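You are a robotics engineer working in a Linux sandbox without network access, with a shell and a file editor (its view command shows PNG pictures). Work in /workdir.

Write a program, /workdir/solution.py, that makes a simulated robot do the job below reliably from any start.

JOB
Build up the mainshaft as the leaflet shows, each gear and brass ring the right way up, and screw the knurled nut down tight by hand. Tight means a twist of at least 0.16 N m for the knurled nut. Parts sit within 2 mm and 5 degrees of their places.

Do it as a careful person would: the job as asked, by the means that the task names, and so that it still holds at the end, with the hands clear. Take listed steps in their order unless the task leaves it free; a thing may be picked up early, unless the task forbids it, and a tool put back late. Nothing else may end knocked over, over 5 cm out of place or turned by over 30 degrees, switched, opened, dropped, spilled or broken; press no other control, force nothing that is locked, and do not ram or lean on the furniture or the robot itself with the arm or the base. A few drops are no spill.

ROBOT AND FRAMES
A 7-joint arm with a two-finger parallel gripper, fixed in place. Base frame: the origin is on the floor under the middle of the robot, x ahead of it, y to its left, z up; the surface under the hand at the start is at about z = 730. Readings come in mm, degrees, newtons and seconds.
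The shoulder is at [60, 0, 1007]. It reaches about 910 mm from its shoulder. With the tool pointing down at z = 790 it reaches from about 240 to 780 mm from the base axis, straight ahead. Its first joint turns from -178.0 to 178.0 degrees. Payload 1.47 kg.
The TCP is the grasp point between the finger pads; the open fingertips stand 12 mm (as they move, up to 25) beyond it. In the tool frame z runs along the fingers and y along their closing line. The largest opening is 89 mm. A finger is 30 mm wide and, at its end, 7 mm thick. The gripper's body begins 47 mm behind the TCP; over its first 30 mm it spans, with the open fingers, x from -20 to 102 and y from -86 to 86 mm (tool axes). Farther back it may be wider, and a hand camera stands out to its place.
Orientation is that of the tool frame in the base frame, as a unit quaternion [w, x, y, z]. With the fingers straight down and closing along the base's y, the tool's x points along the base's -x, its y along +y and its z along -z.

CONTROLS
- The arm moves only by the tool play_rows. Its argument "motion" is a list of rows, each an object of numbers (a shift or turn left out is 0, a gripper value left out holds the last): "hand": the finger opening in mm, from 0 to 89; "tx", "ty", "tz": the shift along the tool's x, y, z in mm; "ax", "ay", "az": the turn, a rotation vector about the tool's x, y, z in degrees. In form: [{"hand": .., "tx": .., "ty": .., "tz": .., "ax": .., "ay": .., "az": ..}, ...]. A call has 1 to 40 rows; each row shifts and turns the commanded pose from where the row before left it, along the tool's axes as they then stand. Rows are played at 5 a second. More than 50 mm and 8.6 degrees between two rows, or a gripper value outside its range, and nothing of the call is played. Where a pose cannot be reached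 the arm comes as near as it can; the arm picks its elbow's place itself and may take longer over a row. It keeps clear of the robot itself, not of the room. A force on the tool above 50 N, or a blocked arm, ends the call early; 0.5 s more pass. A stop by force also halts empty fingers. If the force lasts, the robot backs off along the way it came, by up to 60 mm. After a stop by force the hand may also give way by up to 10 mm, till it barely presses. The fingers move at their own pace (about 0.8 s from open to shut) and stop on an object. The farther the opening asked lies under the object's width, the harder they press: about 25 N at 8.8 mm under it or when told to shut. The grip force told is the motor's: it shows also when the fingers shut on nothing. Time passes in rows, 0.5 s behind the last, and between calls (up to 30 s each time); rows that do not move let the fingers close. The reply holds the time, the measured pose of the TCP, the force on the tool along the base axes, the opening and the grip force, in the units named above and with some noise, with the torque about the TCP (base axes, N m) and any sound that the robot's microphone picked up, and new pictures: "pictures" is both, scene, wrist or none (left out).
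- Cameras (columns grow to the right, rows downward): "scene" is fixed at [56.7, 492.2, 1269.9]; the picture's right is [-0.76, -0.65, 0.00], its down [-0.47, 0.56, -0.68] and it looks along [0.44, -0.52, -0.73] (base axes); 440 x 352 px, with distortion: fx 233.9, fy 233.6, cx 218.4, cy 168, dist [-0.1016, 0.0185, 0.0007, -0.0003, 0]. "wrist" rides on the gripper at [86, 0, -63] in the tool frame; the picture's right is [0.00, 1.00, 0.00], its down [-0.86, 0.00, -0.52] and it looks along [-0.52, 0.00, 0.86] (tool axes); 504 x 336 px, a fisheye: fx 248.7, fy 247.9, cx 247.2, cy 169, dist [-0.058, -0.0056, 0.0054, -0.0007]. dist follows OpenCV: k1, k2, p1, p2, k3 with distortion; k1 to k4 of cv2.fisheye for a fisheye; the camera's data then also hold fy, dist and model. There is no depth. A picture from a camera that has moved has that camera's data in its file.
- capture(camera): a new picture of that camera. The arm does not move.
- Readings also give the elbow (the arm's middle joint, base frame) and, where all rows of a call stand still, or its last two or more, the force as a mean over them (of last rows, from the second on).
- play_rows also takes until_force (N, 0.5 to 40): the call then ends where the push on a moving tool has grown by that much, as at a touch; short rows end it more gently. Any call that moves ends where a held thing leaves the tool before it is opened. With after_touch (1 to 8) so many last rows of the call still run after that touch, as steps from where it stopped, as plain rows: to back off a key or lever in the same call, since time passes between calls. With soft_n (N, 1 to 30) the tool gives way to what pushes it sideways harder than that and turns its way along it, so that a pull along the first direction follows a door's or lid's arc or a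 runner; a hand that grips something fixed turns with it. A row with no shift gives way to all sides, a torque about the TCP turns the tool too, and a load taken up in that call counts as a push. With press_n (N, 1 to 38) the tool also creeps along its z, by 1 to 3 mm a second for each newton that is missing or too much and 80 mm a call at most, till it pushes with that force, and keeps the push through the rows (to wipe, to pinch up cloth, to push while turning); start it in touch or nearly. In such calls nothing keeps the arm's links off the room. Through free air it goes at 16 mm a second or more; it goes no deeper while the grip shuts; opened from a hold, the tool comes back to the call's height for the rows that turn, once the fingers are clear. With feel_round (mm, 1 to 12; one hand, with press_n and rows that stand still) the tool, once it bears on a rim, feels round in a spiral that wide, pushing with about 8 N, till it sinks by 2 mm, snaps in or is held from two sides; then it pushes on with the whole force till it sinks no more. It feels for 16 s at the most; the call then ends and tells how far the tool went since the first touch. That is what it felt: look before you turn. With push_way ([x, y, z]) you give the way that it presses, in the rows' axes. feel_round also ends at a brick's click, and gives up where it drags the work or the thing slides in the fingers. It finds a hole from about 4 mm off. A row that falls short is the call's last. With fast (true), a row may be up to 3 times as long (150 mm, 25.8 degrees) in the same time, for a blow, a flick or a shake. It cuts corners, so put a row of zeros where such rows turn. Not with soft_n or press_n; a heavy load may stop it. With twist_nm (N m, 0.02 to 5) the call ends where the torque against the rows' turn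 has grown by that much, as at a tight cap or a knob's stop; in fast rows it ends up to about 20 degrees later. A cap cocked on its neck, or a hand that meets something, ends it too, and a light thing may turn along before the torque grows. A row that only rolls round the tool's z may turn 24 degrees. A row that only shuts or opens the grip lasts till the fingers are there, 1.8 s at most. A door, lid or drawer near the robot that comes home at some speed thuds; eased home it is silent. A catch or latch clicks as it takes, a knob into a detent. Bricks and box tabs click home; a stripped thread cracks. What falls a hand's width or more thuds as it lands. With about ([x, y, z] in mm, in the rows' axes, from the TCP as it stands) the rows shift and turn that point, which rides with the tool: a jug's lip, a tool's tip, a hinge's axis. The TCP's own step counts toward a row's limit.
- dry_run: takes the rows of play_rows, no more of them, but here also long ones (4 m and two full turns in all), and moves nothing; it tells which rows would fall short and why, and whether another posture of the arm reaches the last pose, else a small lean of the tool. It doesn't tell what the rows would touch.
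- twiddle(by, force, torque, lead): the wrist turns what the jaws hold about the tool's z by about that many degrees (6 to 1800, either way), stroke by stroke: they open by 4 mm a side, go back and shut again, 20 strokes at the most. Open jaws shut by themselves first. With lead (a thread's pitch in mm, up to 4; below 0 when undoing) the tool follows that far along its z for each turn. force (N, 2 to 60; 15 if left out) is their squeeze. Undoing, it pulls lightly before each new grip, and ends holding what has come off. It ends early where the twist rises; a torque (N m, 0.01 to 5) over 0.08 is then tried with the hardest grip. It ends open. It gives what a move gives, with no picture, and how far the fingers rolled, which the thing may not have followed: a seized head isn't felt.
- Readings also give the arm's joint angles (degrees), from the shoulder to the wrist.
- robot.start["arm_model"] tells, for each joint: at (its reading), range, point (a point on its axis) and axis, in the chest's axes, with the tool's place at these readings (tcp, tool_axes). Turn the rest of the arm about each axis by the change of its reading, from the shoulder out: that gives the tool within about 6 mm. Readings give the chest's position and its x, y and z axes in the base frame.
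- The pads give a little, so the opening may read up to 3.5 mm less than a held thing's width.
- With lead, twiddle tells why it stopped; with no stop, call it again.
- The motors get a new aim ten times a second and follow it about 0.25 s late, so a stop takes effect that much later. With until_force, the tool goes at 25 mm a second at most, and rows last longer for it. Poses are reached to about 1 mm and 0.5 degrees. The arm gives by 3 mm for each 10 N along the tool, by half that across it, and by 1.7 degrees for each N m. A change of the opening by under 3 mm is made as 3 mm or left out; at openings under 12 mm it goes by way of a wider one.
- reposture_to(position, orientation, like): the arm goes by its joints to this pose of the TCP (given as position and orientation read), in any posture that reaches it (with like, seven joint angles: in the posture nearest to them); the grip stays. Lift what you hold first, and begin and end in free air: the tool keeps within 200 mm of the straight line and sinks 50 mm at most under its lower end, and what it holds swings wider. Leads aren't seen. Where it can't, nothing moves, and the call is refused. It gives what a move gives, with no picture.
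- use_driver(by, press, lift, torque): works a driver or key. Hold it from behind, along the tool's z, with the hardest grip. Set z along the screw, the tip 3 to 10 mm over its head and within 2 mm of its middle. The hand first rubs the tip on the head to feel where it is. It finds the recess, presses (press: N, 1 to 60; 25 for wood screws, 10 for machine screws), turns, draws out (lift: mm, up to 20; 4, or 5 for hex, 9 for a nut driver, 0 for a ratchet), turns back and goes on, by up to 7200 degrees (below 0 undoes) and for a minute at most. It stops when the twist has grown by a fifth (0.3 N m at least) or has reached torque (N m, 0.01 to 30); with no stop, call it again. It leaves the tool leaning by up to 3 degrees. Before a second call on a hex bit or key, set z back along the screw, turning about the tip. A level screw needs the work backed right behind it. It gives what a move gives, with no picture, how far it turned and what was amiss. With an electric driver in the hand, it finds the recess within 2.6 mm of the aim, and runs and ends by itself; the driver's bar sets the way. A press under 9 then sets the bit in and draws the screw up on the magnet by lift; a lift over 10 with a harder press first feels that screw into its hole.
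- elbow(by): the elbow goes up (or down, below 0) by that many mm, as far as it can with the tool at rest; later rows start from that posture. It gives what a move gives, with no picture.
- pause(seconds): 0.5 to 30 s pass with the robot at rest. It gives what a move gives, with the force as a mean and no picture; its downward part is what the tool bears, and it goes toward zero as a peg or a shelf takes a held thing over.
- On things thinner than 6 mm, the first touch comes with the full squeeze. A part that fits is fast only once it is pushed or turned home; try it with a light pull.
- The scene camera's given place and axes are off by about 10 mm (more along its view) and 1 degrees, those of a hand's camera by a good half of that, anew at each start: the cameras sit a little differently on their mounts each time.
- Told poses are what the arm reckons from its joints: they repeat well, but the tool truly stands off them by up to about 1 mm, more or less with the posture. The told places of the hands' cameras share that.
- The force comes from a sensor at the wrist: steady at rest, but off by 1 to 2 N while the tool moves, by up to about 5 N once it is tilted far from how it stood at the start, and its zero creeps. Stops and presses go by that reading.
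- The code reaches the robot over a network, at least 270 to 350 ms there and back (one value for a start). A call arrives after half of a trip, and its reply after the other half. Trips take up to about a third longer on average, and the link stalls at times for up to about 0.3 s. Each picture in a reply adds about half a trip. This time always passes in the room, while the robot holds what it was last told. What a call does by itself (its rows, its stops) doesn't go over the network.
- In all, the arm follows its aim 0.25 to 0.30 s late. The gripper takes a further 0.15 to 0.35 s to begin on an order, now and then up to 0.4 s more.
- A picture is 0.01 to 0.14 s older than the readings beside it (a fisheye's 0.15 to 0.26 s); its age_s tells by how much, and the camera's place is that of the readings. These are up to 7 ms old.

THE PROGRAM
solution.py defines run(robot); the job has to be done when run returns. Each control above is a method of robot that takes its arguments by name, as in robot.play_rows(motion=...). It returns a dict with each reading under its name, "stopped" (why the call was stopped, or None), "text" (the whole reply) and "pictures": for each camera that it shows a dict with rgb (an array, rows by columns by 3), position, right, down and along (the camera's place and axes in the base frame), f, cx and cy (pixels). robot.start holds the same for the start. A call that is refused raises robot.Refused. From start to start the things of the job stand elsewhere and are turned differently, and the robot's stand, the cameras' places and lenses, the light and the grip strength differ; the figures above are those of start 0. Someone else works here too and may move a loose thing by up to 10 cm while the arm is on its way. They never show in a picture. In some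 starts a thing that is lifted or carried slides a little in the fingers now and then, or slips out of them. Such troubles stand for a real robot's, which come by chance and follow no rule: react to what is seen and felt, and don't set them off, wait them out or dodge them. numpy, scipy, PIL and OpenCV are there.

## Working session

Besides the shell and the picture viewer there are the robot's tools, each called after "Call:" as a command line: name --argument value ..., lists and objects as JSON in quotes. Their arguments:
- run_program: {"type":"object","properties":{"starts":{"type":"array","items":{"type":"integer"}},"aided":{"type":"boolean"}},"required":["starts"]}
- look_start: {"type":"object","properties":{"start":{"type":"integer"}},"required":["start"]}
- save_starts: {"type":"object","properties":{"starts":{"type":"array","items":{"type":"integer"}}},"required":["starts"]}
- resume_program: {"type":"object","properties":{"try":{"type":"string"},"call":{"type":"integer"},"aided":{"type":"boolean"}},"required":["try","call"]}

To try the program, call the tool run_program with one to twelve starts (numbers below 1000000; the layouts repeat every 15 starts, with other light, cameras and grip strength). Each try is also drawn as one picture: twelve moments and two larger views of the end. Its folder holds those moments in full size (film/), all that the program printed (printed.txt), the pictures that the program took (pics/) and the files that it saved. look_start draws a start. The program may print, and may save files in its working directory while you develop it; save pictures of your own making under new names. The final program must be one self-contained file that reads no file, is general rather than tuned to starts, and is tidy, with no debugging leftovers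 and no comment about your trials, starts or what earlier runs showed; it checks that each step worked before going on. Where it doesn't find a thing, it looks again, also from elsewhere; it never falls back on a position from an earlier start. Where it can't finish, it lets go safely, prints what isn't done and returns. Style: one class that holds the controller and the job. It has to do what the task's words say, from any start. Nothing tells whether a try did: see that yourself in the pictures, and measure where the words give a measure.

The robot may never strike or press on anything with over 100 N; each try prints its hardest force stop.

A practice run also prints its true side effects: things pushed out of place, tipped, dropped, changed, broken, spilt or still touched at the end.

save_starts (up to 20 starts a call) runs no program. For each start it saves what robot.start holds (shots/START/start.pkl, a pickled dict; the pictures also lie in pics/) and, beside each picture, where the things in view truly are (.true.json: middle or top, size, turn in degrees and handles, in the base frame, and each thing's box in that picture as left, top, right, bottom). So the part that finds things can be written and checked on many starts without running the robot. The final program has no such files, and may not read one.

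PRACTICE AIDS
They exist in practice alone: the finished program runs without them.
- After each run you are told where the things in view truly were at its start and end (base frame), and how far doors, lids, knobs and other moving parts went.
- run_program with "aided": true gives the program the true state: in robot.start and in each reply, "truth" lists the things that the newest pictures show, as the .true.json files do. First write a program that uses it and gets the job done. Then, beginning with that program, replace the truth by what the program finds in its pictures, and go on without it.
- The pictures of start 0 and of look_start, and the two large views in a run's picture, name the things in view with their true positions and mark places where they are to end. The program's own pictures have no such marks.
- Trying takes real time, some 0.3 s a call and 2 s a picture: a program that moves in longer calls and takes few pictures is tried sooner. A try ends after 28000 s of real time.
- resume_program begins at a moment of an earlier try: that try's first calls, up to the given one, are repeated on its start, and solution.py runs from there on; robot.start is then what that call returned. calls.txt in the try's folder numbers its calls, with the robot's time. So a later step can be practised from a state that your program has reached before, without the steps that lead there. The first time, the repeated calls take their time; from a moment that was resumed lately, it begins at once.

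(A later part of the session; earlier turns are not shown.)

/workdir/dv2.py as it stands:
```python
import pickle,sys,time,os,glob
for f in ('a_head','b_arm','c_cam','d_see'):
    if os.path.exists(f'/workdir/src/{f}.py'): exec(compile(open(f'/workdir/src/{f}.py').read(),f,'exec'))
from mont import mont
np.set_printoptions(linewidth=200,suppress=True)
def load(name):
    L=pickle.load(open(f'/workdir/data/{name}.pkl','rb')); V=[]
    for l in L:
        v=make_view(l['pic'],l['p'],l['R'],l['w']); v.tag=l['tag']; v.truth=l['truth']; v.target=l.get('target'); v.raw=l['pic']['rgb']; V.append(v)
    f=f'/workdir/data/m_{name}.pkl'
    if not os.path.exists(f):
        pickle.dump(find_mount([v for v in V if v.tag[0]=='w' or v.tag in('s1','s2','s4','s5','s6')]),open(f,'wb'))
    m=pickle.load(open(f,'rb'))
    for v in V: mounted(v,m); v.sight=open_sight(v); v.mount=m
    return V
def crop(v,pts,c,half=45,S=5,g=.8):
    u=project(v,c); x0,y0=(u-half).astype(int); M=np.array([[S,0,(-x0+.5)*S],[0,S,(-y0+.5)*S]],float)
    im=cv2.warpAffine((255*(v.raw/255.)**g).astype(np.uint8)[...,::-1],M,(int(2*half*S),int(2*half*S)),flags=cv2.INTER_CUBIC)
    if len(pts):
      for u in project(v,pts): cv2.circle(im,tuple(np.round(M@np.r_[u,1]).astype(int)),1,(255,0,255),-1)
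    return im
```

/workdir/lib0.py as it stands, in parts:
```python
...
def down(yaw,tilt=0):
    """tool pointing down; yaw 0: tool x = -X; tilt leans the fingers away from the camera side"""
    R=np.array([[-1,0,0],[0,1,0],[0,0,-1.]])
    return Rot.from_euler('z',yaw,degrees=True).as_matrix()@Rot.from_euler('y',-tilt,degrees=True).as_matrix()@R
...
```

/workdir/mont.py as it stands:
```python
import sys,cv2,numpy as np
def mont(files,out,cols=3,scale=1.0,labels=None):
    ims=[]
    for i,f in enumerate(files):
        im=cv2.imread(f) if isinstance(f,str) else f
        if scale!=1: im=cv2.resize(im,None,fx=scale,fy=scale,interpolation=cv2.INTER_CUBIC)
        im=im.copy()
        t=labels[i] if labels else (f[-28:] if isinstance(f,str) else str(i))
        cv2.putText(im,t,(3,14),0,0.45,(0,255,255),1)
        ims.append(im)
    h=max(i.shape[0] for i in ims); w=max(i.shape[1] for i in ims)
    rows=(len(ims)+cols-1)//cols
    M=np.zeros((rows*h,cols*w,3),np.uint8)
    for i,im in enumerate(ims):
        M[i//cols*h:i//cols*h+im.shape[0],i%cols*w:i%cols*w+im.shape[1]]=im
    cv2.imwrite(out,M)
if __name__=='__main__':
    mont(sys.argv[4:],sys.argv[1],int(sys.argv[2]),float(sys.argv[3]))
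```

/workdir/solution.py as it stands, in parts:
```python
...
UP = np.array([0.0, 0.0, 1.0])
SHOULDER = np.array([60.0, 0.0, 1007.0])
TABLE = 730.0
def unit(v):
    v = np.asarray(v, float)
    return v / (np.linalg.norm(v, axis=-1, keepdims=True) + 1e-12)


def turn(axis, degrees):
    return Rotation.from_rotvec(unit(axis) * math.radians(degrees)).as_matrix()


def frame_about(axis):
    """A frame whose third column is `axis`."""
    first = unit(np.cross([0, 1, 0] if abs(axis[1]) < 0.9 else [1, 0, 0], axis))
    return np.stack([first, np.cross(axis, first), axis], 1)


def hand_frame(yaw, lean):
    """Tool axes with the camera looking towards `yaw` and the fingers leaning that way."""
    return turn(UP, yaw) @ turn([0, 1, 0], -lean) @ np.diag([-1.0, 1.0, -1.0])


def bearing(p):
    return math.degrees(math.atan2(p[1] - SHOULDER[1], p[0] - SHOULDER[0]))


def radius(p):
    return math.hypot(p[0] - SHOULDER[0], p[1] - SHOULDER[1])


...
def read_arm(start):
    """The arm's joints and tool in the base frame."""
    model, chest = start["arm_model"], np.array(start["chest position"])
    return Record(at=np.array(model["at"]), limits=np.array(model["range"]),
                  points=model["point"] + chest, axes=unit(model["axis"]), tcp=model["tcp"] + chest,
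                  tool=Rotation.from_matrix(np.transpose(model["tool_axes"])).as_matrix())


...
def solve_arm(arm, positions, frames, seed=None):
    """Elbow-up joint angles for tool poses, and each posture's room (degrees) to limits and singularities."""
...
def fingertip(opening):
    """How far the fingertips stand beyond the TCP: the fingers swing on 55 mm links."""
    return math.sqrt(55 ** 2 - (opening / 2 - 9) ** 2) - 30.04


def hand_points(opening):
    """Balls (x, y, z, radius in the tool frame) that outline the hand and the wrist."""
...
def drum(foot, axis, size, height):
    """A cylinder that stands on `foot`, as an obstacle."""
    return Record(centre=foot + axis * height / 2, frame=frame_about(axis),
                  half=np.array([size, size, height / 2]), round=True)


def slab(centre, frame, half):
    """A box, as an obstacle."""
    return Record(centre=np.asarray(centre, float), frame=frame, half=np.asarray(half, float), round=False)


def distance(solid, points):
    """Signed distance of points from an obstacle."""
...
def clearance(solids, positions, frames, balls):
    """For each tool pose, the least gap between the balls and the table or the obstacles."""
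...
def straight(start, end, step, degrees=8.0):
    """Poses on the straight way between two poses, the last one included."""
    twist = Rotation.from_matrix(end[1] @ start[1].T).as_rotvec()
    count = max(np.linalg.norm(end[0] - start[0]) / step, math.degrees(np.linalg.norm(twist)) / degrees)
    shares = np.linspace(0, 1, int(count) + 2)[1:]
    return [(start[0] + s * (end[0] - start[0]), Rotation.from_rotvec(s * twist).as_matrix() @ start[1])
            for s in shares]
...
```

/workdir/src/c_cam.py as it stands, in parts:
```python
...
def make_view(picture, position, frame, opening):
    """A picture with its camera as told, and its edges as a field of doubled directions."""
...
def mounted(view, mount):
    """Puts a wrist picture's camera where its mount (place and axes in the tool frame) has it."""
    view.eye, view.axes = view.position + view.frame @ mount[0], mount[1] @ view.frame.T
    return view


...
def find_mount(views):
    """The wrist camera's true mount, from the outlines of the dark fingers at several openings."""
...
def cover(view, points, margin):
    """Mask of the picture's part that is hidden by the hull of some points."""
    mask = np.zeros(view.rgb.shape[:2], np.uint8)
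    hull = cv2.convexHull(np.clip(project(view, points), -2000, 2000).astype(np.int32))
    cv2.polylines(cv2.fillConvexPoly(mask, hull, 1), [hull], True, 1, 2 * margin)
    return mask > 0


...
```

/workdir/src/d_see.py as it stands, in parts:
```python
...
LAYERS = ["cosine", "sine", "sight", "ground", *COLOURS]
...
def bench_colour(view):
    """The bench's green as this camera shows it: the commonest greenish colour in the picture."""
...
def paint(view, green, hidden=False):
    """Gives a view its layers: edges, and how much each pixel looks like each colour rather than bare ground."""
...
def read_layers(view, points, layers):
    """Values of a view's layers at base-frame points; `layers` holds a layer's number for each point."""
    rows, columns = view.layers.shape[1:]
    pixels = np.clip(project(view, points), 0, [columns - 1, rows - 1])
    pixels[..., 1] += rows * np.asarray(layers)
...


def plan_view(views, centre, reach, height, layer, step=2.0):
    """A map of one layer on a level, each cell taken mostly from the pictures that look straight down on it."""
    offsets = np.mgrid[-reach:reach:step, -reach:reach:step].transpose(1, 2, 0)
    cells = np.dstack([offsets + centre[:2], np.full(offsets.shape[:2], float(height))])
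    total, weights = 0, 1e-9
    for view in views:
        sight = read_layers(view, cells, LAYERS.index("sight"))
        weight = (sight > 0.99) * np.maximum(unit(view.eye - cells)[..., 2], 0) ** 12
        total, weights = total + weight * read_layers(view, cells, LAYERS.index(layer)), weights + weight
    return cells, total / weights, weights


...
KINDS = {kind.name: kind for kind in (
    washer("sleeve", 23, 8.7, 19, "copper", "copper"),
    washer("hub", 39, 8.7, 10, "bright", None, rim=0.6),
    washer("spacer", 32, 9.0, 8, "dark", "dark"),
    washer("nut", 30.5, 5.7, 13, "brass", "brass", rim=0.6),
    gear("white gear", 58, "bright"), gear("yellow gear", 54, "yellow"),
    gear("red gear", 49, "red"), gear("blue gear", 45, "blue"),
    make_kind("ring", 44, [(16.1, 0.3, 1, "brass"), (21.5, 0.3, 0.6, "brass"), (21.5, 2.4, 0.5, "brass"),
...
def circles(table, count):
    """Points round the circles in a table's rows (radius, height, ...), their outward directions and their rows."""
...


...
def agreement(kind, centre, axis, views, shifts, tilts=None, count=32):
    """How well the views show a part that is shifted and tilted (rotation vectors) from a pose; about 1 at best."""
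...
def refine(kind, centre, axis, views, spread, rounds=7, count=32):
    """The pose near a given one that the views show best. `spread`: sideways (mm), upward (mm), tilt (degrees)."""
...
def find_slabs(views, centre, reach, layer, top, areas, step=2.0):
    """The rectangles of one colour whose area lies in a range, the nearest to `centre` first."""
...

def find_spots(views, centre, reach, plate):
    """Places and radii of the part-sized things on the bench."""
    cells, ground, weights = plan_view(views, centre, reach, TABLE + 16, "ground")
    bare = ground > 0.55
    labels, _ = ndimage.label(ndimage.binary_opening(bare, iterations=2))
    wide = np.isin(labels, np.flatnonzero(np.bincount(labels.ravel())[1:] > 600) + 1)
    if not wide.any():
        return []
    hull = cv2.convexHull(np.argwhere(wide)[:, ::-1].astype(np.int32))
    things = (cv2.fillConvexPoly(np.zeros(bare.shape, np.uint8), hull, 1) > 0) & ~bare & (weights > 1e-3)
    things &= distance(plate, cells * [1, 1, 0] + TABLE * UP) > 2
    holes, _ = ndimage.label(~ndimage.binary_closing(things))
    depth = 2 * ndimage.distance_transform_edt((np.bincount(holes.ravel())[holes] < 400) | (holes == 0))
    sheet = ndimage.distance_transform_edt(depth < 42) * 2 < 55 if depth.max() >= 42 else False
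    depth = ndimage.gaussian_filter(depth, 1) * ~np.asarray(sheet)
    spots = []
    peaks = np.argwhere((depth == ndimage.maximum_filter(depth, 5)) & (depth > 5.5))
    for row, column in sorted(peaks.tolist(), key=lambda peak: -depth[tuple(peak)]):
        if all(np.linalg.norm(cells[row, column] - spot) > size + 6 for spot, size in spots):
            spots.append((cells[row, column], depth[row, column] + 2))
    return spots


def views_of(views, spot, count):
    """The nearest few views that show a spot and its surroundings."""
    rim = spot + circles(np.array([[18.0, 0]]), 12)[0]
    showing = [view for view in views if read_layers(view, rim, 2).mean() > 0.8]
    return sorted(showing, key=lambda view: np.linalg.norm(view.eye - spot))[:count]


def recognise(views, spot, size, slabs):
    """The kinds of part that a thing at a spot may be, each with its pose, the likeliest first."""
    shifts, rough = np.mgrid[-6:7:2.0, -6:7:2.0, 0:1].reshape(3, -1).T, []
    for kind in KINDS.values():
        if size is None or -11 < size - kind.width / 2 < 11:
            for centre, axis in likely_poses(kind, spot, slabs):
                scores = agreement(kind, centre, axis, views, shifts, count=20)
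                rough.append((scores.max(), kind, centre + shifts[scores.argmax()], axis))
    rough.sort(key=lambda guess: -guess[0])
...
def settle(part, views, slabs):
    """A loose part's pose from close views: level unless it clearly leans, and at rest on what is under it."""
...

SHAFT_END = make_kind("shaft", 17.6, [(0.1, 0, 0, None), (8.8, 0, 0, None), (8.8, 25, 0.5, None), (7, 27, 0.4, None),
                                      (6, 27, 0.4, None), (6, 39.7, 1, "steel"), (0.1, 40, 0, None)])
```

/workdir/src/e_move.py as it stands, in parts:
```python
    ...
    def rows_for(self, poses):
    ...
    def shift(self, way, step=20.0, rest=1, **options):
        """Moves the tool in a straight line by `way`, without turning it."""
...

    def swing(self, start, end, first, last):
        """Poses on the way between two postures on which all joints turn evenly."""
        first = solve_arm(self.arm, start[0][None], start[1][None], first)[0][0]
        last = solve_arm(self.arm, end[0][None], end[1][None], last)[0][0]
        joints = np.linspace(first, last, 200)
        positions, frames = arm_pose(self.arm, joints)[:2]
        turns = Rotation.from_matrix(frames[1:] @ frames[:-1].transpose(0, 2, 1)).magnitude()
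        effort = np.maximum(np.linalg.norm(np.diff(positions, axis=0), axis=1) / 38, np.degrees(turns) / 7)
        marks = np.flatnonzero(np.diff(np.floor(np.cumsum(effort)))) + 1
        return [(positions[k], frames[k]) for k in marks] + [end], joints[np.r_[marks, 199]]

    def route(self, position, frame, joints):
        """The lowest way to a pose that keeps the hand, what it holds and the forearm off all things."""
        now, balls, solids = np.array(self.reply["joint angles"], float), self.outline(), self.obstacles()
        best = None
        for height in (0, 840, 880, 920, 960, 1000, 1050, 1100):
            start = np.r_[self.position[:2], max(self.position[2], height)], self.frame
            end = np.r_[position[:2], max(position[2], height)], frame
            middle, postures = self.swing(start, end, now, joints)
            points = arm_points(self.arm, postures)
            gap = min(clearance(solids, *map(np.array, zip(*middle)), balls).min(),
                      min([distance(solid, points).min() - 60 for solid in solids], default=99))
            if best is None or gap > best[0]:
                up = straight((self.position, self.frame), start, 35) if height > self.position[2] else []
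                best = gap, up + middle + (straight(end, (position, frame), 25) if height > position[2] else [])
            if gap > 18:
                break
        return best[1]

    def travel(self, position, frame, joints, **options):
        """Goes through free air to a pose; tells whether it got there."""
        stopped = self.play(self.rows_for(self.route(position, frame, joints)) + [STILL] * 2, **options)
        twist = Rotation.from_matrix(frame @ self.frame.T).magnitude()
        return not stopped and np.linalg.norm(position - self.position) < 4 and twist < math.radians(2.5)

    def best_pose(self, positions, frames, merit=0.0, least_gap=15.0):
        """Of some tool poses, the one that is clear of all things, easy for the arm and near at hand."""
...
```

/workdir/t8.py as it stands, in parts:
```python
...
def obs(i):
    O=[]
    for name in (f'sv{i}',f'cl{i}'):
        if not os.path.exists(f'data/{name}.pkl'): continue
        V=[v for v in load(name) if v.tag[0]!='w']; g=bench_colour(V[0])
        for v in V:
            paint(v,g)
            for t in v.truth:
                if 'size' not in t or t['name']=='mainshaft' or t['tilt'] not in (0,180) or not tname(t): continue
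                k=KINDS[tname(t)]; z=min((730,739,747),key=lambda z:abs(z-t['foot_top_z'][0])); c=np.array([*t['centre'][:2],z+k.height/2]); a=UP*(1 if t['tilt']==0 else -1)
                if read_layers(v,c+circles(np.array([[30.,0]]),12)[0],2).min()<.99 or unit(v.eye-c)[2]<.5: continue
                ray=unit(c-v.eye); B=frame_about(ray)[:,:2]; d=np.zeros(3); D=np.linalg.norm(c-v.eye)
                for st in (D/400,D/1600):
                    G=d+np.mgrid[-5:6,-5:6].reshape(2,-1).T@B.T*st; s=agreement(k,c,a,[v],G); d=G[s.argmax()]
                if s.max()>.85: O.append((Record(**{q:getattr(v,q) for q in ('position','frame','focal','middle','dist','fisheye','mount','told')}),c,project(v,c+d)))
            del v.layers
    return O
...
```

View /workdir/v/a.png

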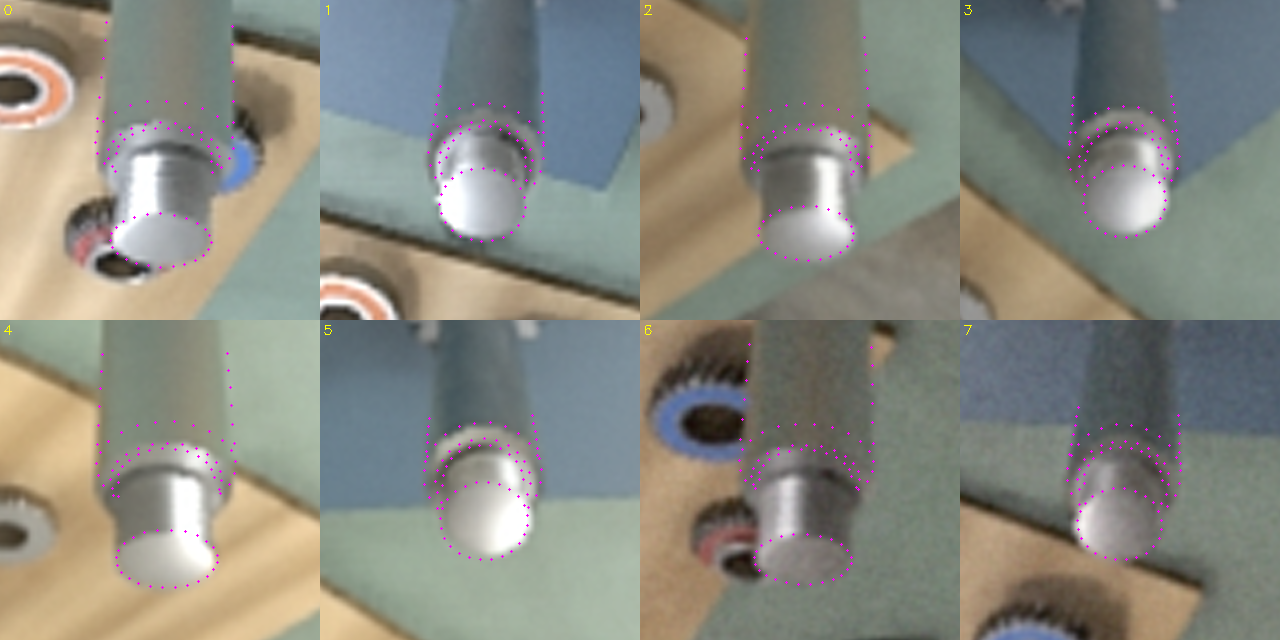

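```bash
cd /workdir && python3 - <<'E'
s=open('src/d_see.py').read()
s=s.replace('''17.6, [(0.1, 0, 0, None), (8.8, 0, 0, None), (8.8, 25, 0.5, None), (7, 27, 0.4, None),''','''17, [(0.1, 0, 0, None), (8.5, 0, 0, None), (8.5, 25, 0.5, None), (7, 27, 0.4, None),''')
a=s.index('def find_spots'); b=s.index('def views_of')
s=s[:a]+'''def find_spots(views, centre, reach, plate):
    """Places and radii of the part-sized things on the bench, and the cells that bigger things cover."""
    cells, ground, weights = plan_view(views, centre, reach, TABLE + 16, "ground")
    bare = ground > 0.55
    labels, _ = ndimage.label(ndimage.binary_opening(bare, iterations=2))
    wide = np.isin(labels, np.flatnonzero(np.bincount(labels.ravel())[1:] > 600) + 1)
    if not wide.any():
        return [], np.zeros((0, 3))
    hull = cv2.convexHull(np.argwhere(wide)[:, ::-1].astype(np.int32))
    things = (cv2.fillConvexPoly(np.zeros(bare.shape, np.uint8), hull, 1) > 0) & ~bare & (weights > 1e-3)
    things &= distance(plate, cells * [1, 1, 0] + TABLE * UP) > 2
    holes, _ = ndimage.label(~ndimage.binary_closing(things))
    depth = 2 * ndimage.distance_transform_edt((np.bincount(holes.ravel())[holes] < 400) | (holes == 0))
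    big = ndimage.binary_dilation(depth >= 45, np.ones((3, 3)), 40, mask=depth > 8)
    depth = ndimage.gaussian_filter(depth, 1) * ~ndimage.binary_dilation(big, iterations=6)
    spots = []
    peaks = np.argwhere((depth == ndimage.maximum_filter(depth, 5)) & (depth > 5.5))
    for row, column in sorted(peaks.tolist(), key=lambda peak: -depth[tuple(peak)]):
        if all(np.linalg.norm(cells[row, column] - spot) > size + 6 for spot, size in spots):
            spots.append((cells[row, column], depth[row, column] + 2))
    return spots, cells[big]


def realign(board, view):
    """Shifts a board so that its edges fit a close view, near the point under the camera."""
    along = np.linspace(-1, 1, 60)
    rim = np.concatenate([np.c_[along, 0 * along + 1], np.c_[0 * along + 1, along]])
    rim, outward = np.r_[rim, -rim], np.repeat([(0, 1), (1, 0), (0, -1), (-1, 0)], 60, 0) @ board.frame[:, :2].T
    rim = board.centre + board.half[2] * UP + rim * board.half[:2] @ board.frame[:, :2].T
    near = np.linalg.norm((rim - view.eye)[:, :2], axis=1) < 75
    if near.sum() > 8:
        shifts = np.mgrid[-6:6.1:0.5, -6:6.1:0.5, 0:1].reshape(3, -1).T
        inside, outside = (read_layers(view, rim[near] + gap * outward[near] + shifts[:, None], LAYERS.index("wood"))
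                           for gap in (-1.5, 1.5))
        board.centre = board.centre + shifts[((inside - outside).mean(1) - 0.004 * (shifts ** 2).sum(1)).argmax()]


'''+s[b:]
open('src/d_see.py','w').write(s)
E
cat > src/f_job.py <<'E'


# ---------------------------------------------------------------- the job

SHAFT_TOP, SHOULDER_TOP, SHAFT_RADIUS = 901.0, 888.0, 8.5
CAMERA = np.array([86.0, 0.0, -63.0])
STILL = {"tx": 0.0}

# The leaflet: the part, its side (1: cone or collar up, -1: down, 0: either), the height of its seat,
# how far above the seat it meets what centres it, and how high on it the fingers end.
LEAFLET = [Record(kind=KINDS[name], side=side, seat=seat, gate=gate, grip=grip) for name, side, seat, gate, grip in (
    ("sleeve", 0, 774.0, 0, 5.0), ("white gear", 1, 774.0, 19, 1.8), ("ring", 1, 787.5, 5.5, -1.5),
    ("hub", 0, 793.0, 0, 1.8), ("collar", 0, 790.0, 13, 1.5), ("ring", -1, 803.0, 3, 1.2),
    ("sleeve", 0, 803.0, 0, 8.0), ("yellow gear", -1, 803.0, 19, 8.0), ("spacer", 0, 822.0, 0, 1.2),
    ("sleeve", 0, 830.0, 0, 8.0), ("red gear", 1, 830.0, 19, 1.8), ("ring", 1, 843.5, 5.5, -1.5),
    ("hub", 0, 849.0, 0, 1.8), ("collar", 0, 846.0, 13, 1.5), ("ring", -1, 859.0, 3, 1.8),
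    ("sleeve", 0, 859.0, 0, 8.0), ("blue gear", -1, 859.0, 19, 8.5), ("bearing", 0, 878.0, 0, 1.8),
    ("nut", 0, 889.0, 0, 2.5))]


class MainshaftBuilder:
    """Finds the parts, threads them on the shaft in the leaflet's order and screws the nut down."""

    def __init__(self, robot):
        self.robot = robot
        self.note(robot.start)
        self.arm = read_arm(robot.start)
        self.mount = self.green = self.plate = self.shaft = self.held = self.anchor = None
        self.boards, self.things, self.posts, self.ruled_out, self.done = [], [], [], [], []
        self.leaflet = np.zeros((0, 3))
#MOVE
    def outline(self):
        """Balls that outline the hand and what it holds."""
        balls = hand_points(self.opening)
        return balls if self.held is None else np.r_[balls, [(*self.held.centre, self.held.kind.width / 2)]]

    def obstacles(self, skip=None, shaft=True):
        if self.plate is None:
            return [slab([0, 0, TABLE], np.eye(3), [2000, 2000, 190])]
        solids = [slab(box.centre, box.frame, box.half + [1.5, 1.5, 0]) for box in self.boards + [self.plate]]
        solids += self.posts + [drum(cell * [1, 1, 0] + TABLE * UP, UP, 20, 280) for cell in self.leaflet]
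        solids += [drum(thing.centre - thing.axis * (thing.kind.height / 2 + 1), thing.axis,
                        thing.kind.width / 2 + 1.5, thing.kind.height + 2) for thing in self.things if thing is not skip]
        if shaft:
            top = max([LEAFLET[0].seat] + [step.seat + step.kind.height for step in self.done])
            solids += [drum(self.shaft + TABLE * UP, UP, size, height - TABLE) for size, height in ((12, SHAFT_TOP), (31, top))]
        return solids

    def set_hand(self, opening):
        self.play([{"hand": float(opening)}, STILL])

    # ------------------------------------------------------------ looking

    def photo(self):
        """The wrist picture of the last reply, or a new one."""
        if "wrist" not in (self.reply.get("pictures") or {}):
            self.play([STILL] * 2, pictures="wrist")
        view = make_view(self.reply["pictures"]["wrist"], self.position, self.frame, self.opening)
        return view if self.mount is None else mounted(view, self.mount)

    def painted(self, view):
        """A view for finding loose parts: what the shaft hides is left out."""
        top = max([LEAFLET[0].seat] + [step.seat + step.kind.height for step in self.done])
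        pieces = ([(12, top), (12, SHAFT_TOP + 3)], [(31, PLATE), (31, top)])
        return paint(view, self.green, np.any([cover(view, self.shaft + circles(np.array(piece), 12)[0], 1)
                                               for piece in pieces], 0))

    def look(self, spot, height, opening=89):
        """A picture from as nearly straight above a spot as the arm can manage, or None."""
        inward = unit((SHOULDER - spot) * [1, 1, 0])
        options = [(spot + height * UP + back * height * inward, hand_frame(yaw, lean), -40 * abs(back) - abs(lean + 25) / 5)
                   for back in (0, 0.25, 0.5, -0.25) for lean in (-35, -25, -15) for yaw in range(0, 360, 15)]
        eyes, frames, merit = map(np.array, zip(*options))
        rays = np.einsum("nij,ni->nj", frames, unit(spot - eyes))
        merit -= 100 * (np.abs(np.degrees(np.arctan2(-rays[:, 0], rays[:, 2])) - 26) > 16)
        pose = self.best_pose(eyes - frames @ CAMERA, frames, merit)
        if pose is None:
            return None
        self.travel(*pose, opening=opening, pictures="wrist")
        return self.photo()

    def find_stand(self):
        """Finds the shaft's blue plate and the two boards, first where the start's pictures suggest."""
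        aims = []
        for picture in self.robot.start["pictures"].values():
            view = make_view(picture, self.position, self.frame, self.opening)
            aims += [box.centre for box in find_slabs([paint(view, bench_colour(view))], SHOULDER, 850, "blue",
                                                      PLATE, (8000, 32000), 3.0)]
        aims += [SHOULDER + turn(UP, heading) @ [480, 0, 0] for heading in (0, 50, 100, 150, -50, -100, -150)]
        for aim in aims:
            for _ in range(2):
                aim = np.r_[(SHOULDER + unit((aim - SHOULDER) * [1, 1, 0]) * min(radius(aim), 480))[:2], TABLE]
                frame = hand_frame(bearing(aim) + 180, -25)
                pose = self.best_pose((aim + 490 * UP - frame @ CAMERA)[None], frame[None])
                self.travel(*pose, opening=89)
                self.level_elbow(pose[2])
                view = self.photo()
                self.green = bench_colour(view)
                paint(view, self.green)
                plates = find_slabs([view], aim, 450, "blue", PLATE, (12000, 26000))
                if not plates:
                    break
                aim = plates[0].centre
                if self.map_bench([view], aim):
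                    return view
        raise RuntimeError("the mainshaft's stand and the two boards were not found")

    def map_bench(self, views, centre):
        """Takes the plate, the boards and the leaflet from some views; tells whether they are there."""
        plates = find_slabs(views, centre, 150, "blue", PLATE, (12000, 26000))
        boards = find_slabs(views, centre, 520, "wood", BOARD, (45000, 110000))[:2]
        if not plates or len(boards) < 2:
            return False
        self.plate, self.boards = plates[0], boards
        self.shaft = self.plate.centre * [1, 1, 0]
        covered = find_spots(views, centre, 520, self.plate)[1]
        self.leaflet = np.unique(np.round(covered / 8), axis=0) * 8
        if len(covered):
            nearest = np.linalg.norm(self.leaflet[:, None] - self.leaflet[None], axis=2)
            self.leaflet = self.leaflet[(nearest < 13).sum(1) >= 8]
            kept = []
            for cell in sorted(self.leaflet, key=lambda cell: np.linalg.norm(cell[:2] - self.shaft[:2])):
                if all(np.linalg.norm(cell - other) > 36 for other in kept):
                    kept.append(cell)
            self.leaflet = np.array(kept).reshape(-1, 3)
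        return True

    def sweep(self, height, offsets):
        """Pictures from above and around each board, with the fingers at changing openings."""
        across = unit((self.boards[1].centre - self.boards[0].centre) * [1, 1, 0])
        middle, views = (self.boards[0].centre + self.boards[1].centre) / 2, []
        away = np.cross(across, UP) * np.sign(np.cross(across, UP) @ (middle - SHOULDER))
        for number, (sideways, back) in enumerate(offsets):
            spot = middle + sideways * across + back * away
            spot += unit((spot - SHOULDER) * [1, 1, 0]) * (np.clip(radius(spot), 330, 720) - radius(spot))
            views.append(self.look(spot, height, (89, 62, 36, 14)[number % 4] if self.mount is None else 89))
        return [view for view in views if view is not None]

    def survey(self):
        """Finds the stand, measures how the wrist camera sits, and lists the parts."""
        views = [self.find_stand()]
        views += self.sweep(325, [(u, -90) for u in (-360, -140, 140, 360)] + [(u, 130) for u in (360, 140, -140, -360)])
        self.mount = find_mount(views)
        views = [self.painted(mounted(view, self.mount)) for view in views[1:]]
        self.map_bench(views, self.shaft)
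        self.take_stock(views, self.shaft, 560)
        gears = [thing for thing in self.things if thing.kind is KINDS["white gear"]]
        self.anchor = max(gears, key=lambda thing: thing.score).centre if gears else self.shaft

    def take_stock(self, views, centre, reach):
        """Replaces the list of loose things within reach of a place by what the views show there."""
        def shown(spot):
            return views_of(views, spot, 3) if np.linalg.norm((spot - centre)[:2]) < reach else []

        self.things = [thing for thing in self.things if not shown(thing.centre)]
        for spot, size in find_spots(views, centre, reach + 50, self.plate)[0]:
            known = any(np.linalg.norm((spot - thing.centre)[:2]) < thing.kind.width / 2 for thing in self.things)
            if shown(spot) and not known and np.linalg.norm(self.leaflet - spot, axis=1).min(initial=99) > 30:
                fits = recognise(shown(spot), spot, size, self.boards + [self.plate])
                if fits and fits[0].score > 0.4:
                    self.things.append(Record(**vars(fits[0]), fits=fits))

    def find_shaft(self):
        """Measures where the shaft's end stands, from above and from the side."""
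        end, views = self.shaft + (SHAFT_TOP - SHAFT_END.height / 2) * UP, []
        for lean in (0, 35):
            frames = np.array([hand_frame(bearing(end) + side, lean) for side in (-90, 90)])
            self.travel(*self.best_pose(end + 62 * UP - frames @ [12, 0, 20], frames), opening=89, pictures="wrist")
            views.append(paint(self.photo(), self.green))
        shifts = np.mgrid[-9:9.1:1.0, -9:9.1:1.0, 0:1].reshape(3, -1).T
        end += shifts[agreement(SHAFT_END, end, UP, views, shifts).argmax()]
        fit = refine(SHAFT_END, end, UP, views, (1, 1, 0), rounds=9)
        if fit.score < 0.4:
            raise RuntimeError("the shaft's end was not found")
        self.shaft = fit.centre * [1, 1, 0]

    # ------------------------------------------------------------ picking up

    def candidate(self, step):
        """The loose thing that is likeliest to be the step's part."""
        ranked = []
        for thing in self.things:
            score = max([fit.score for fit in thing.fits if fit.kind is step.kind], default=0)
            if score > 0.45 and not any(kind is step.kind and side in (0, step.side) and np.linalg.norm(spot - thing.centre) < 15
                                        for spot, kind, side in self.ruled_out):
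                likely = thing.kind is step.kind and score > 0.75
                ranked.append((np.linalg.norm(thing.centre - self.anchor) if likely else 5000 - score, thing))
        return min(ranked, key=lambda entry: entry[0])[1] if ranked else None

    def plan_grip(self, part, step):
        """The best way to take a part across its rim: tool pose, the way off it, and the opening to come with."""
        kind, lying = part.kind, abs(part.axis[2]) < 0.6
        ups = [part.axis, -part.axis] if lying else [part.axis * np.sign(part.axis[2])]
        leans = (45, 50, 55) if lying else (35, 39) if step.seat + step.grip < 835 else (0, 12, 24, 35)
        away, tip = UP if lying else ups[0], fingertip(kind.width)
        wall = (kind.wall[:, 1] * (step.side or 1)).max() + kind.height / 2
        options = []
        for up in ups:
            for lean in leans:
                beyond = np.interp(lean, (0, 30), (15, 2.5))
                for rise in (0, 1.2, 2.4, 4, 6):
                    if rise == 0 or step.grip + rise + beyond * math.tan(math.radians(lean)) < wall - 1:
                        for yaw in range(0, 360, 10):
                            frame = frame_about(up) @ hand_frame(yaw, lean)
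                            corner = part.centre + up * (step.grip + rise - kind.height / 2) - beyond * np.cross(frame[:, 1], up)
                            options.append((corner - frame @ [15, 0, tip], frame,
                                            -(lean - leans[0]) / 3 - 5 * rise - 30 * abs(frame[2, 1])))
        positions, frames, merit = map(np.array, zip(*options))
        solids = self.obstacles(skip=part)
        for opening in (kind.width + 16, kind.width + 7):
            gap = clearance(solids, positions, frames, hand_points(kind.width))
            for lift in (0, 12, 30):
                good = gap > 0.6
                if good.any():
                    gap[good] = np.minimum(gap[good], clearance(solids, positions[good] + lift * away, frames[good], hand_points(opening)))
            good = gap > 0.6
            if good.any():
                joints, room = solve_arm(self.arm, positions[good], frames[good])
                hover = self.best_pose(positions[good] + 45 * away, frames[good],
                                       merit[good] + 4 * np.minimum(gap[good], 1.5) + np.minimum(room - 25, 0) - 500 * (room < 4), 8)
                if hover is not None:
                    return Record(hover=hover, away=away, opening=opening)
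        return None

    def approach(self, step, spot):
        """Looks closely at a thing and, if it is the step's part, hovers over it. Returns the part and its grip."""
        top = self.look(spot, 155)
        if top is None:
            self.ruled_out.append((spot, step.kind, 0))
            return None
        views = [self.painted(top)]
        for board in self.boards:
            realign(board, top)
        self.take_stock(views, spot, 105)
        near = [thing for thing in self.things if np.linalg.norm(thing.centre - spot) < 14]
        if not near or near[0].kind is not step.kind or near[0].score < 0.75:
            self.ruled_out += [(thing.centre, step.kind, 0) for thing in near]
            return None
        part = near[0]
        if step.side:
            part.axis = part.axis * np.sign(part.axis[2]) * step.side
        for _ in range(4):
            grip = self.plan_grip(part, step)
            if grip is None:
                break
            if len(views) > 1 and np.linalg.norm(grip.hover[0] - self.position) < 25 and grip.hover[1][:, 2] @ self.frame[:, 2] > 0.96:
                return part, grip
            self.travel(*grip.hover, opening=grip.opening, pictures="wrist")
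            views.append(self.painted(self.photo()))
            fit = settle(part, views, self.boards + [self.plate])
            if refine(fit.kind, fit.centre, fit.axis, views[-1:], (0.7, 0.7, 0), rounds=3).score < 0.6:
                return None
            part.centre, part.axis = fit.centre, fit.axis
            if step.side * part.axis[2] < 0:
                self.ruled_out.append((part.centre, step.kind, step.side))
                return None
        self.ruled_out.append((part.centre, step.kind, 0))
        return None

    def gripping(self, kind):
        return -3.6 < self.opening - kind.width < 1.6

    def pick(self, part, grip):
        """Goes down round a part, grips it and lifts it; tells whether the hand has it."""
        position, frame = grip.hover[0] - 45 * grip.away, grip.hover[1]
        rows = self.rows_for(straight((self.position, self.frame), (position + 28 * grip.away, frame), 10, 5))
        self.play([{**row, "hand": float(grip.opening)} for row in rows] + [STILL])
        self.shift(position + 3 * grip.away - self.position, 4, rest=0, until_force=4)
        if not self.reply["stopped"]:
            self.shift(position - self.position, 1, until_force=3)
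        if (self.position - position) @ grip.away < 3:
            self.set_hand(part.kind.width - 10)
            if self.gripping(part.kind):
                axis = self.frame.T @ part.axis
                centre = self.frame.T @ (part.centre - self.position)
                self.held = Record(kind=part.kind, centre=centre * [1, 0, 1], axis=unit(axis * [1, 0, 1]) * -np.sign(axis[2]))
                if part.centre[2] - part.kind.height / 2 > BOARD + POST - 1:
                    self.posts.append(drum(part.centre * [1, 1, 0] + BOARD * UP, UP, part.kind.width / 2 - 2, POST + 3.5))
                self.things.remove(part)
                self.shift(12 * grip.away, 4, rest=0)
                self.shift(50 * UP, 15)
                return self.still_holding()
            self.set_hand(grip.opening)
        self.shift(45 * grip.away, 12)
        return False

    def still_holding(self):
        if self.held is not None and not self.gripping(self.held.kind):
            self.held = None
        return self.held is not None

    def fetch(self, step):
        """Finds the step's part and takes it in the hand."""
        searches = 0
        for _ in range(14):
            thing = self.candidate(step)
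            if thing is None:
                searches += 1
                if searches > 3:
                    break
                self.search(searches)
                continue
            found = self.approach(step, thing.centre)
            if found and self.pick(*found):
                return
        raise RuntimeError(f"no {step.kind.name} could be found and picked up")

    def search(self, effort):
        """Looks the whole bench over again, more closely each time."""
        columns = (-360, -140, 140, 360) if effort == 1 else (-500, -330, -160, 0, 160, 330, 500)
        rows = (-90, 130) if effort == 1 else (-130, 30, 190)
        offsets = [(u, v) for number, v in enumerate(rows) for u in columns[::-1 if number % 2 else 1]]
        self.ruled_out = []
        self.take_stock([self.painted(view) for view in self.sweep(325 if effort == 1 else 290, offsets)], self.shaft, 650)

    # ------------------------------------------------------------ putting on

    def foot(self):
        """The middle of the held part's underside."""
        return self.position + self.frame @ (self.held.centre - self.held.axis * self.held.kind.height / 2)

    def carry_to_shaft(self, step):
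        """Brings the held part level over the shaft's end."""
        lean = math.degrees(math.atan2(-self.held.axis[0], -self.held.axis[2]))
        sides = np.array([*range(-130, -40, 10), *range(50, 140, 10)])
        frames = np.array([hand_frame(bearing(self.shaft) + side, lean) for side in sides])
        offset = frames @ (self.held.centre - self.held.axis * self.held.kind.height / 2)
        seated = self.shaft + step.seat * UP - offset
        gap = clearance(self.obstacles(shaft=False), seated, frames, hand_points(self.opening))
        merit = -np.abs(np.abs(sides) - 90) / 3 - 5 * (sides < 0) + np.minimum(solve_arm(self.arm, seated, frames)[1], 25)
        pose = self.best_pose(self.shaft + (SHAFT_TOP + 45) * UP - offset, frames, merit - 500 * (gap < 5), 5)
        self.travel(*pose)
        if self.still_holding():
            self.shift(self.shaft + (SHAFT_TOP + 16) * UP - self.foot(), 10, rest=2, pictures="wrist")
        return self.still_holding()

    def touch(self, way, near, far):
        """Moves quickly by `near` and then slowly up to `far` along a way, till something is touched."""
        if near > 0.8 and self.shift(way * near, 4, rest=0, until_force=4):
            return True
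        return bool(self.shift(way * (far - max(near, 0)), 0.6, rest=0, until_force=1.5))

    def centre_on_shaft(self):
        """Feels for the shaft on both sides inside the held part's bore, and goes to the middle."""
        play = self.held.kind.bore + 0.3 - SHAFT_RADIUS
        for way in (unit(np.cross(self.frame[:, 1], UP)), unit(self.frame[:, 1] * [1, 1, 0])):
            start, ends = self.position, []
            for side in (1, -1):
                gone = side * (self.position - start) @ way
                self.touch(side * way, play - 2 - gone, play + 4 - gone)
                ends.append(self.position)
            self.shift(((ends[0] + ends[1]) / 2 - self.position) @ way * way, 4)

    def put_on(self, step):
        """Threads the held part on the shaft and lowers it to its seat; tells whether it sits."""
        if not self.carry_to_shaft(step):
            return False
        self.shift((SHOULDER_TOP + 2 - self.foot()[2]) * UP, 4, rest=0, until_force=4)
        self.shift(-8 * UP, 1, rest=0, until_force=4)
        self.shift((step.seat + step.gate + 4 - self.foot()[2]) * UP, 5, rest=1, until_force=6)
        if step.gate:
            self.centre_on_shaft()
        self.shift((step.seat - 3 - self.foot()[2]) * UP, 1, rest=0, until_force=4)
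        if self.foot()[2] > step.seat + 2:
            self.play([STILL] * 3, press_n=8, feel_round=2, push_way=(self.frame.T @ -UP).tolist())
        self.release()
        return True

    def release(self):
        self.set_hand(self.held.kind.width + 14)
        self.held = None
        self.shift((SHAFT_TOP + 60 - self.position[2]) * UP, 20)

    def build(self):
        self.survey()
        self.find_shaft()
        for step in LEAFLET:
            while True:
                self.fetch(step)
                if self.put_on(step):
                    break
            self.done.append(step)
E
python3 - <<'E'
s=open('src/e_move.py').read()
s=s.replace('''        first = solve_arm(self.arm, start[0][None], start[1][None], first)[0][0]
        last = solve_arm(self.arm, end[0][None], end[1][None], last)[0][0]
        joints = np.linspace(first, last, 200)
''','''        (first,), first_room = solve_arm(self.arm, start[0][None], start[1][None], first)
        (last,), last_room = solve_arm(self.arm, end[0][None], end[1][None], last)
        joints = np.linspace(first, last, 200)
''').replace('''joints[np.r_[marks, 199]]
''','''joints[np.r_[marks, 199]], min(first_room, last_room) > -60
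''').replace('''            middle, postures = self.swing(start, end, now, joints)
''','''            middle, postures, reached = self.swing(start, end, now, joints)
''').replace('''if best is None or gap > best[0]:''','''if best is None or reached and gap > best[0]:''').replace('''            if gap > 18:''','''            if reached and gap > 14:''')
s=s.replace('''    def travel(self, position, frame, joints, **options):
        """Goes through free air to a pose; tells whether it got there."""
        stopped = self.play(self.rows_for(self.route(position, frame, joints)) + [STILL] * 2, **options)
''','''    def level_elbow(self, joints):
        """Brings the elbow back up to the planned posture, where it has wandered off."""
        if abs(self.reply["joint angles"][2]) > 30:
            self.note(self.robot.reposture_to(position=self.reply["position"], orientation=self.reply["orientation"],
                                              like=joints.tolist()))

    def travel(self, position, frame, joints, opening=None, **options):
        """Goes through free air to a pose, changing the opening on the way; tells whether it got there."""
        rows = self.rows_for(self.route(position, frame, joints)) + [STILL] * 2
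        if opening is not None and abs(opening - self.opening) > 2:
            rows[1:] = [{**row, "hand": float(opening)} for row in rows[1:] + [STILL] * max(0, 9 - len(rows))]
        stopped = self.play(rows, **options)
''')
open('src/e_move.py','w').write(s)
E
cat > src/z_run.py <<'E'


def run(robot):
    MainshaftBuilder(robot).build()
E
cat > dev.py <<'E'

import pickle, time, traceback, os
_LOG=open('log.txt','w'); _T0=time.time(); _PICS=[]
def say(*a): print(*[np.round(x,2).tolist() if isinstance(x,(np.ndarray,float,np.floating)) else x for x in a],file=_LOG,flush=True)
class Dev(MainshaftBuilder):
    calls=0; truth=None
    def note(s,r):
        super().note(r); s.calls+=1
        if r.get('truth'): s.truth=r['truth']
        L=[l for l in r['text'].split('\n') if l.split(':')[0] not in ('t','position','orientation','contact_force','moment','grip_width','grasp_force','joint angles','elbow','chest position','chest axes') and not l.startswith('joints allow')]
        import sys
        f=sys._getframe(1); names=[]
        while f and len(names)<3:
            if f.f_code.co_name not in ('play','note','w','<lambda>'): names.append(f.f_code.co_name)
            f=f.f_back
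        h=getattr(s,'held',None)
        say('   .',s.calls-1,'/'.join(names[:2]),r['t'],'foot' if h else 'p',(s.foot()-s.shaft) if h else s.position,'F',s.force,'M',r['moment'],'w',s.opening,' | '.join(L)[:260])
        return r
    def photo(s):
        v=super().photo(); _PICS.append(dict(tag=f'c{s.calls-1}',p=s.position,R=s.frame,w=s.opening,pic=s.reply['pictures']['wrist'],q=s.reply['joint angles'],truth=s.reply.get('truth'),held=s.held and (s.held.kind.name,s.held.centre,s.held.axis),step=len(s.done),shaft=s.shaft)); return v
    def survey(s):
        super().survey(); say('survey',s.shaft,len(s.leaflet),[(t.kind.name,t.centre.round().tolist(),round(float(t.score),2)) for t in s.things])
    def find_shaft(s):
        super().find_shaft(); say('shaft',s.shaft)
    def fetch(s,step):
        say('== STEP',len(s.done),step.kind.name,'real',round(time.time()-_T0),'cpu',round(time.process_time())); return super().fetch(step)
    def approach(s,step,spot):
        r=super().approach(step,spot)
        say('approach',spot,*((r[0].centre,r[0].axis,'lean',math.degrees(math.acos(abs(r[1].hover[1][:,2]@r[0].axis))),'q',r[1].hover[2].round(),s.reply['joint angles']) if r else ('FAILED',len(s.ruled_out)))); return r
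#EXTRA
def run(robot):
    d=Dev(robot)
    try: d.build()
    finally:
        pickle.dump(dict(pics=_PICS,mount=d.mount,green=d.green,boards=d.boards,plate=d.plate,leaflet=d.leaflet),open('log.pkl','wb'))
        print('done',len(d.done),'real',round(time.time()-_T0),'cpu',round(time.process_time()))
E
cat > extra.py <<'E'
    def carry_to_shaft(s,step):
        r=super().carry_to_shaft(step)
        if r:
            v=paint(s.photo(),s.green); h=s.held; c=s.position+s.frame@h.centre; a=s.frame@h.axis*(step.side or 1)
            f=refine(h.kind,c,a,[v],(1.5,1.5,3),rounds=9); fw=unit(np.cross(s.frame[:,1],UP)); B=np.array([fw,s.frame[:,1],UP])
            e=s.shaft+881*UP; g=refine(SHAFT_END,e,UP,[v],(1.5,0,0),rounds=8)
            say('inhand',B@(f.centre-c),'tilt',np.degrees(B@(f.axis-a)*(step.side or 1))[:2],f.score,'shaft',B@(g.centre-e),g.score)
        return r
    def centre_on_shaft(s):
        super().centre_on_shaft(); fw=unit(np.cross(s.frame[:,1],UP)); B=np.array([fw,s.frame[:,1],UP]); say('probed: part is off by',(B@(s.shaft-s.foot()))[:2])
    def release(s):
        st=LEAFLET[len(s.done)]; say('release at',s.foot()[2]-st.seat); super().release(); s.photo()
        if s.truth: say('truth',[(t['name'],(np.array(t['centre'])-s.shaft).round().tolist(),t['tilt'],t['foot_top_z'],t['size']) for t in s.truth if 'size' in t and np.hypot(*(np.array(t['centre'])-s.shaft)[:2])<40][-2:])
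    def put_on(s,step):
        if step.kind.name=='nut': raise SystemExit
        return super().put_on(step)
E
cat > mk.py <<'E'
import sys
r=lambda f:open('/workdir/'+f).read()
s=''.join(r(f'src/{f}.py') for f in ('a_head','b_arm','c_cam','d_see'))+r('src/f_job.py').replace('#MOVE\n',r('src/e_move.py')+'\n')
s+=r('dev.py').replace('#EXTRA\n',r(sys.argv[1])) if len(sys.argv)>1 else r('src/z_run.py')
compile(s,'s','exec'); open('/workdir/solution.py','w').write(s)
E
python3 mk.py extra.py; wc -l solution.py; python3 -c "
from dv2 import *
for y,l in ((0,35),(70,20)):
    F=hand_frame(y,l); print(np.cross(F[:,1],UP),F[:,2],F[:,0],F.T@UP)
"
```

```text
1123 solution.py
[1. 0. 0.] [ 0.57357644  0.         -0.81915204] [-0.81915204  0.         -0.57357644] [-0.57357644  0.         -0.81915204]
[ 0.34202014  0.93969262 -0.        ] [ 0.11697778  0.3213938  -0.93969262] [-0.3213938  -0.88302222 -0.34202014] [-0.34202014  0.         -0.93969262]
```

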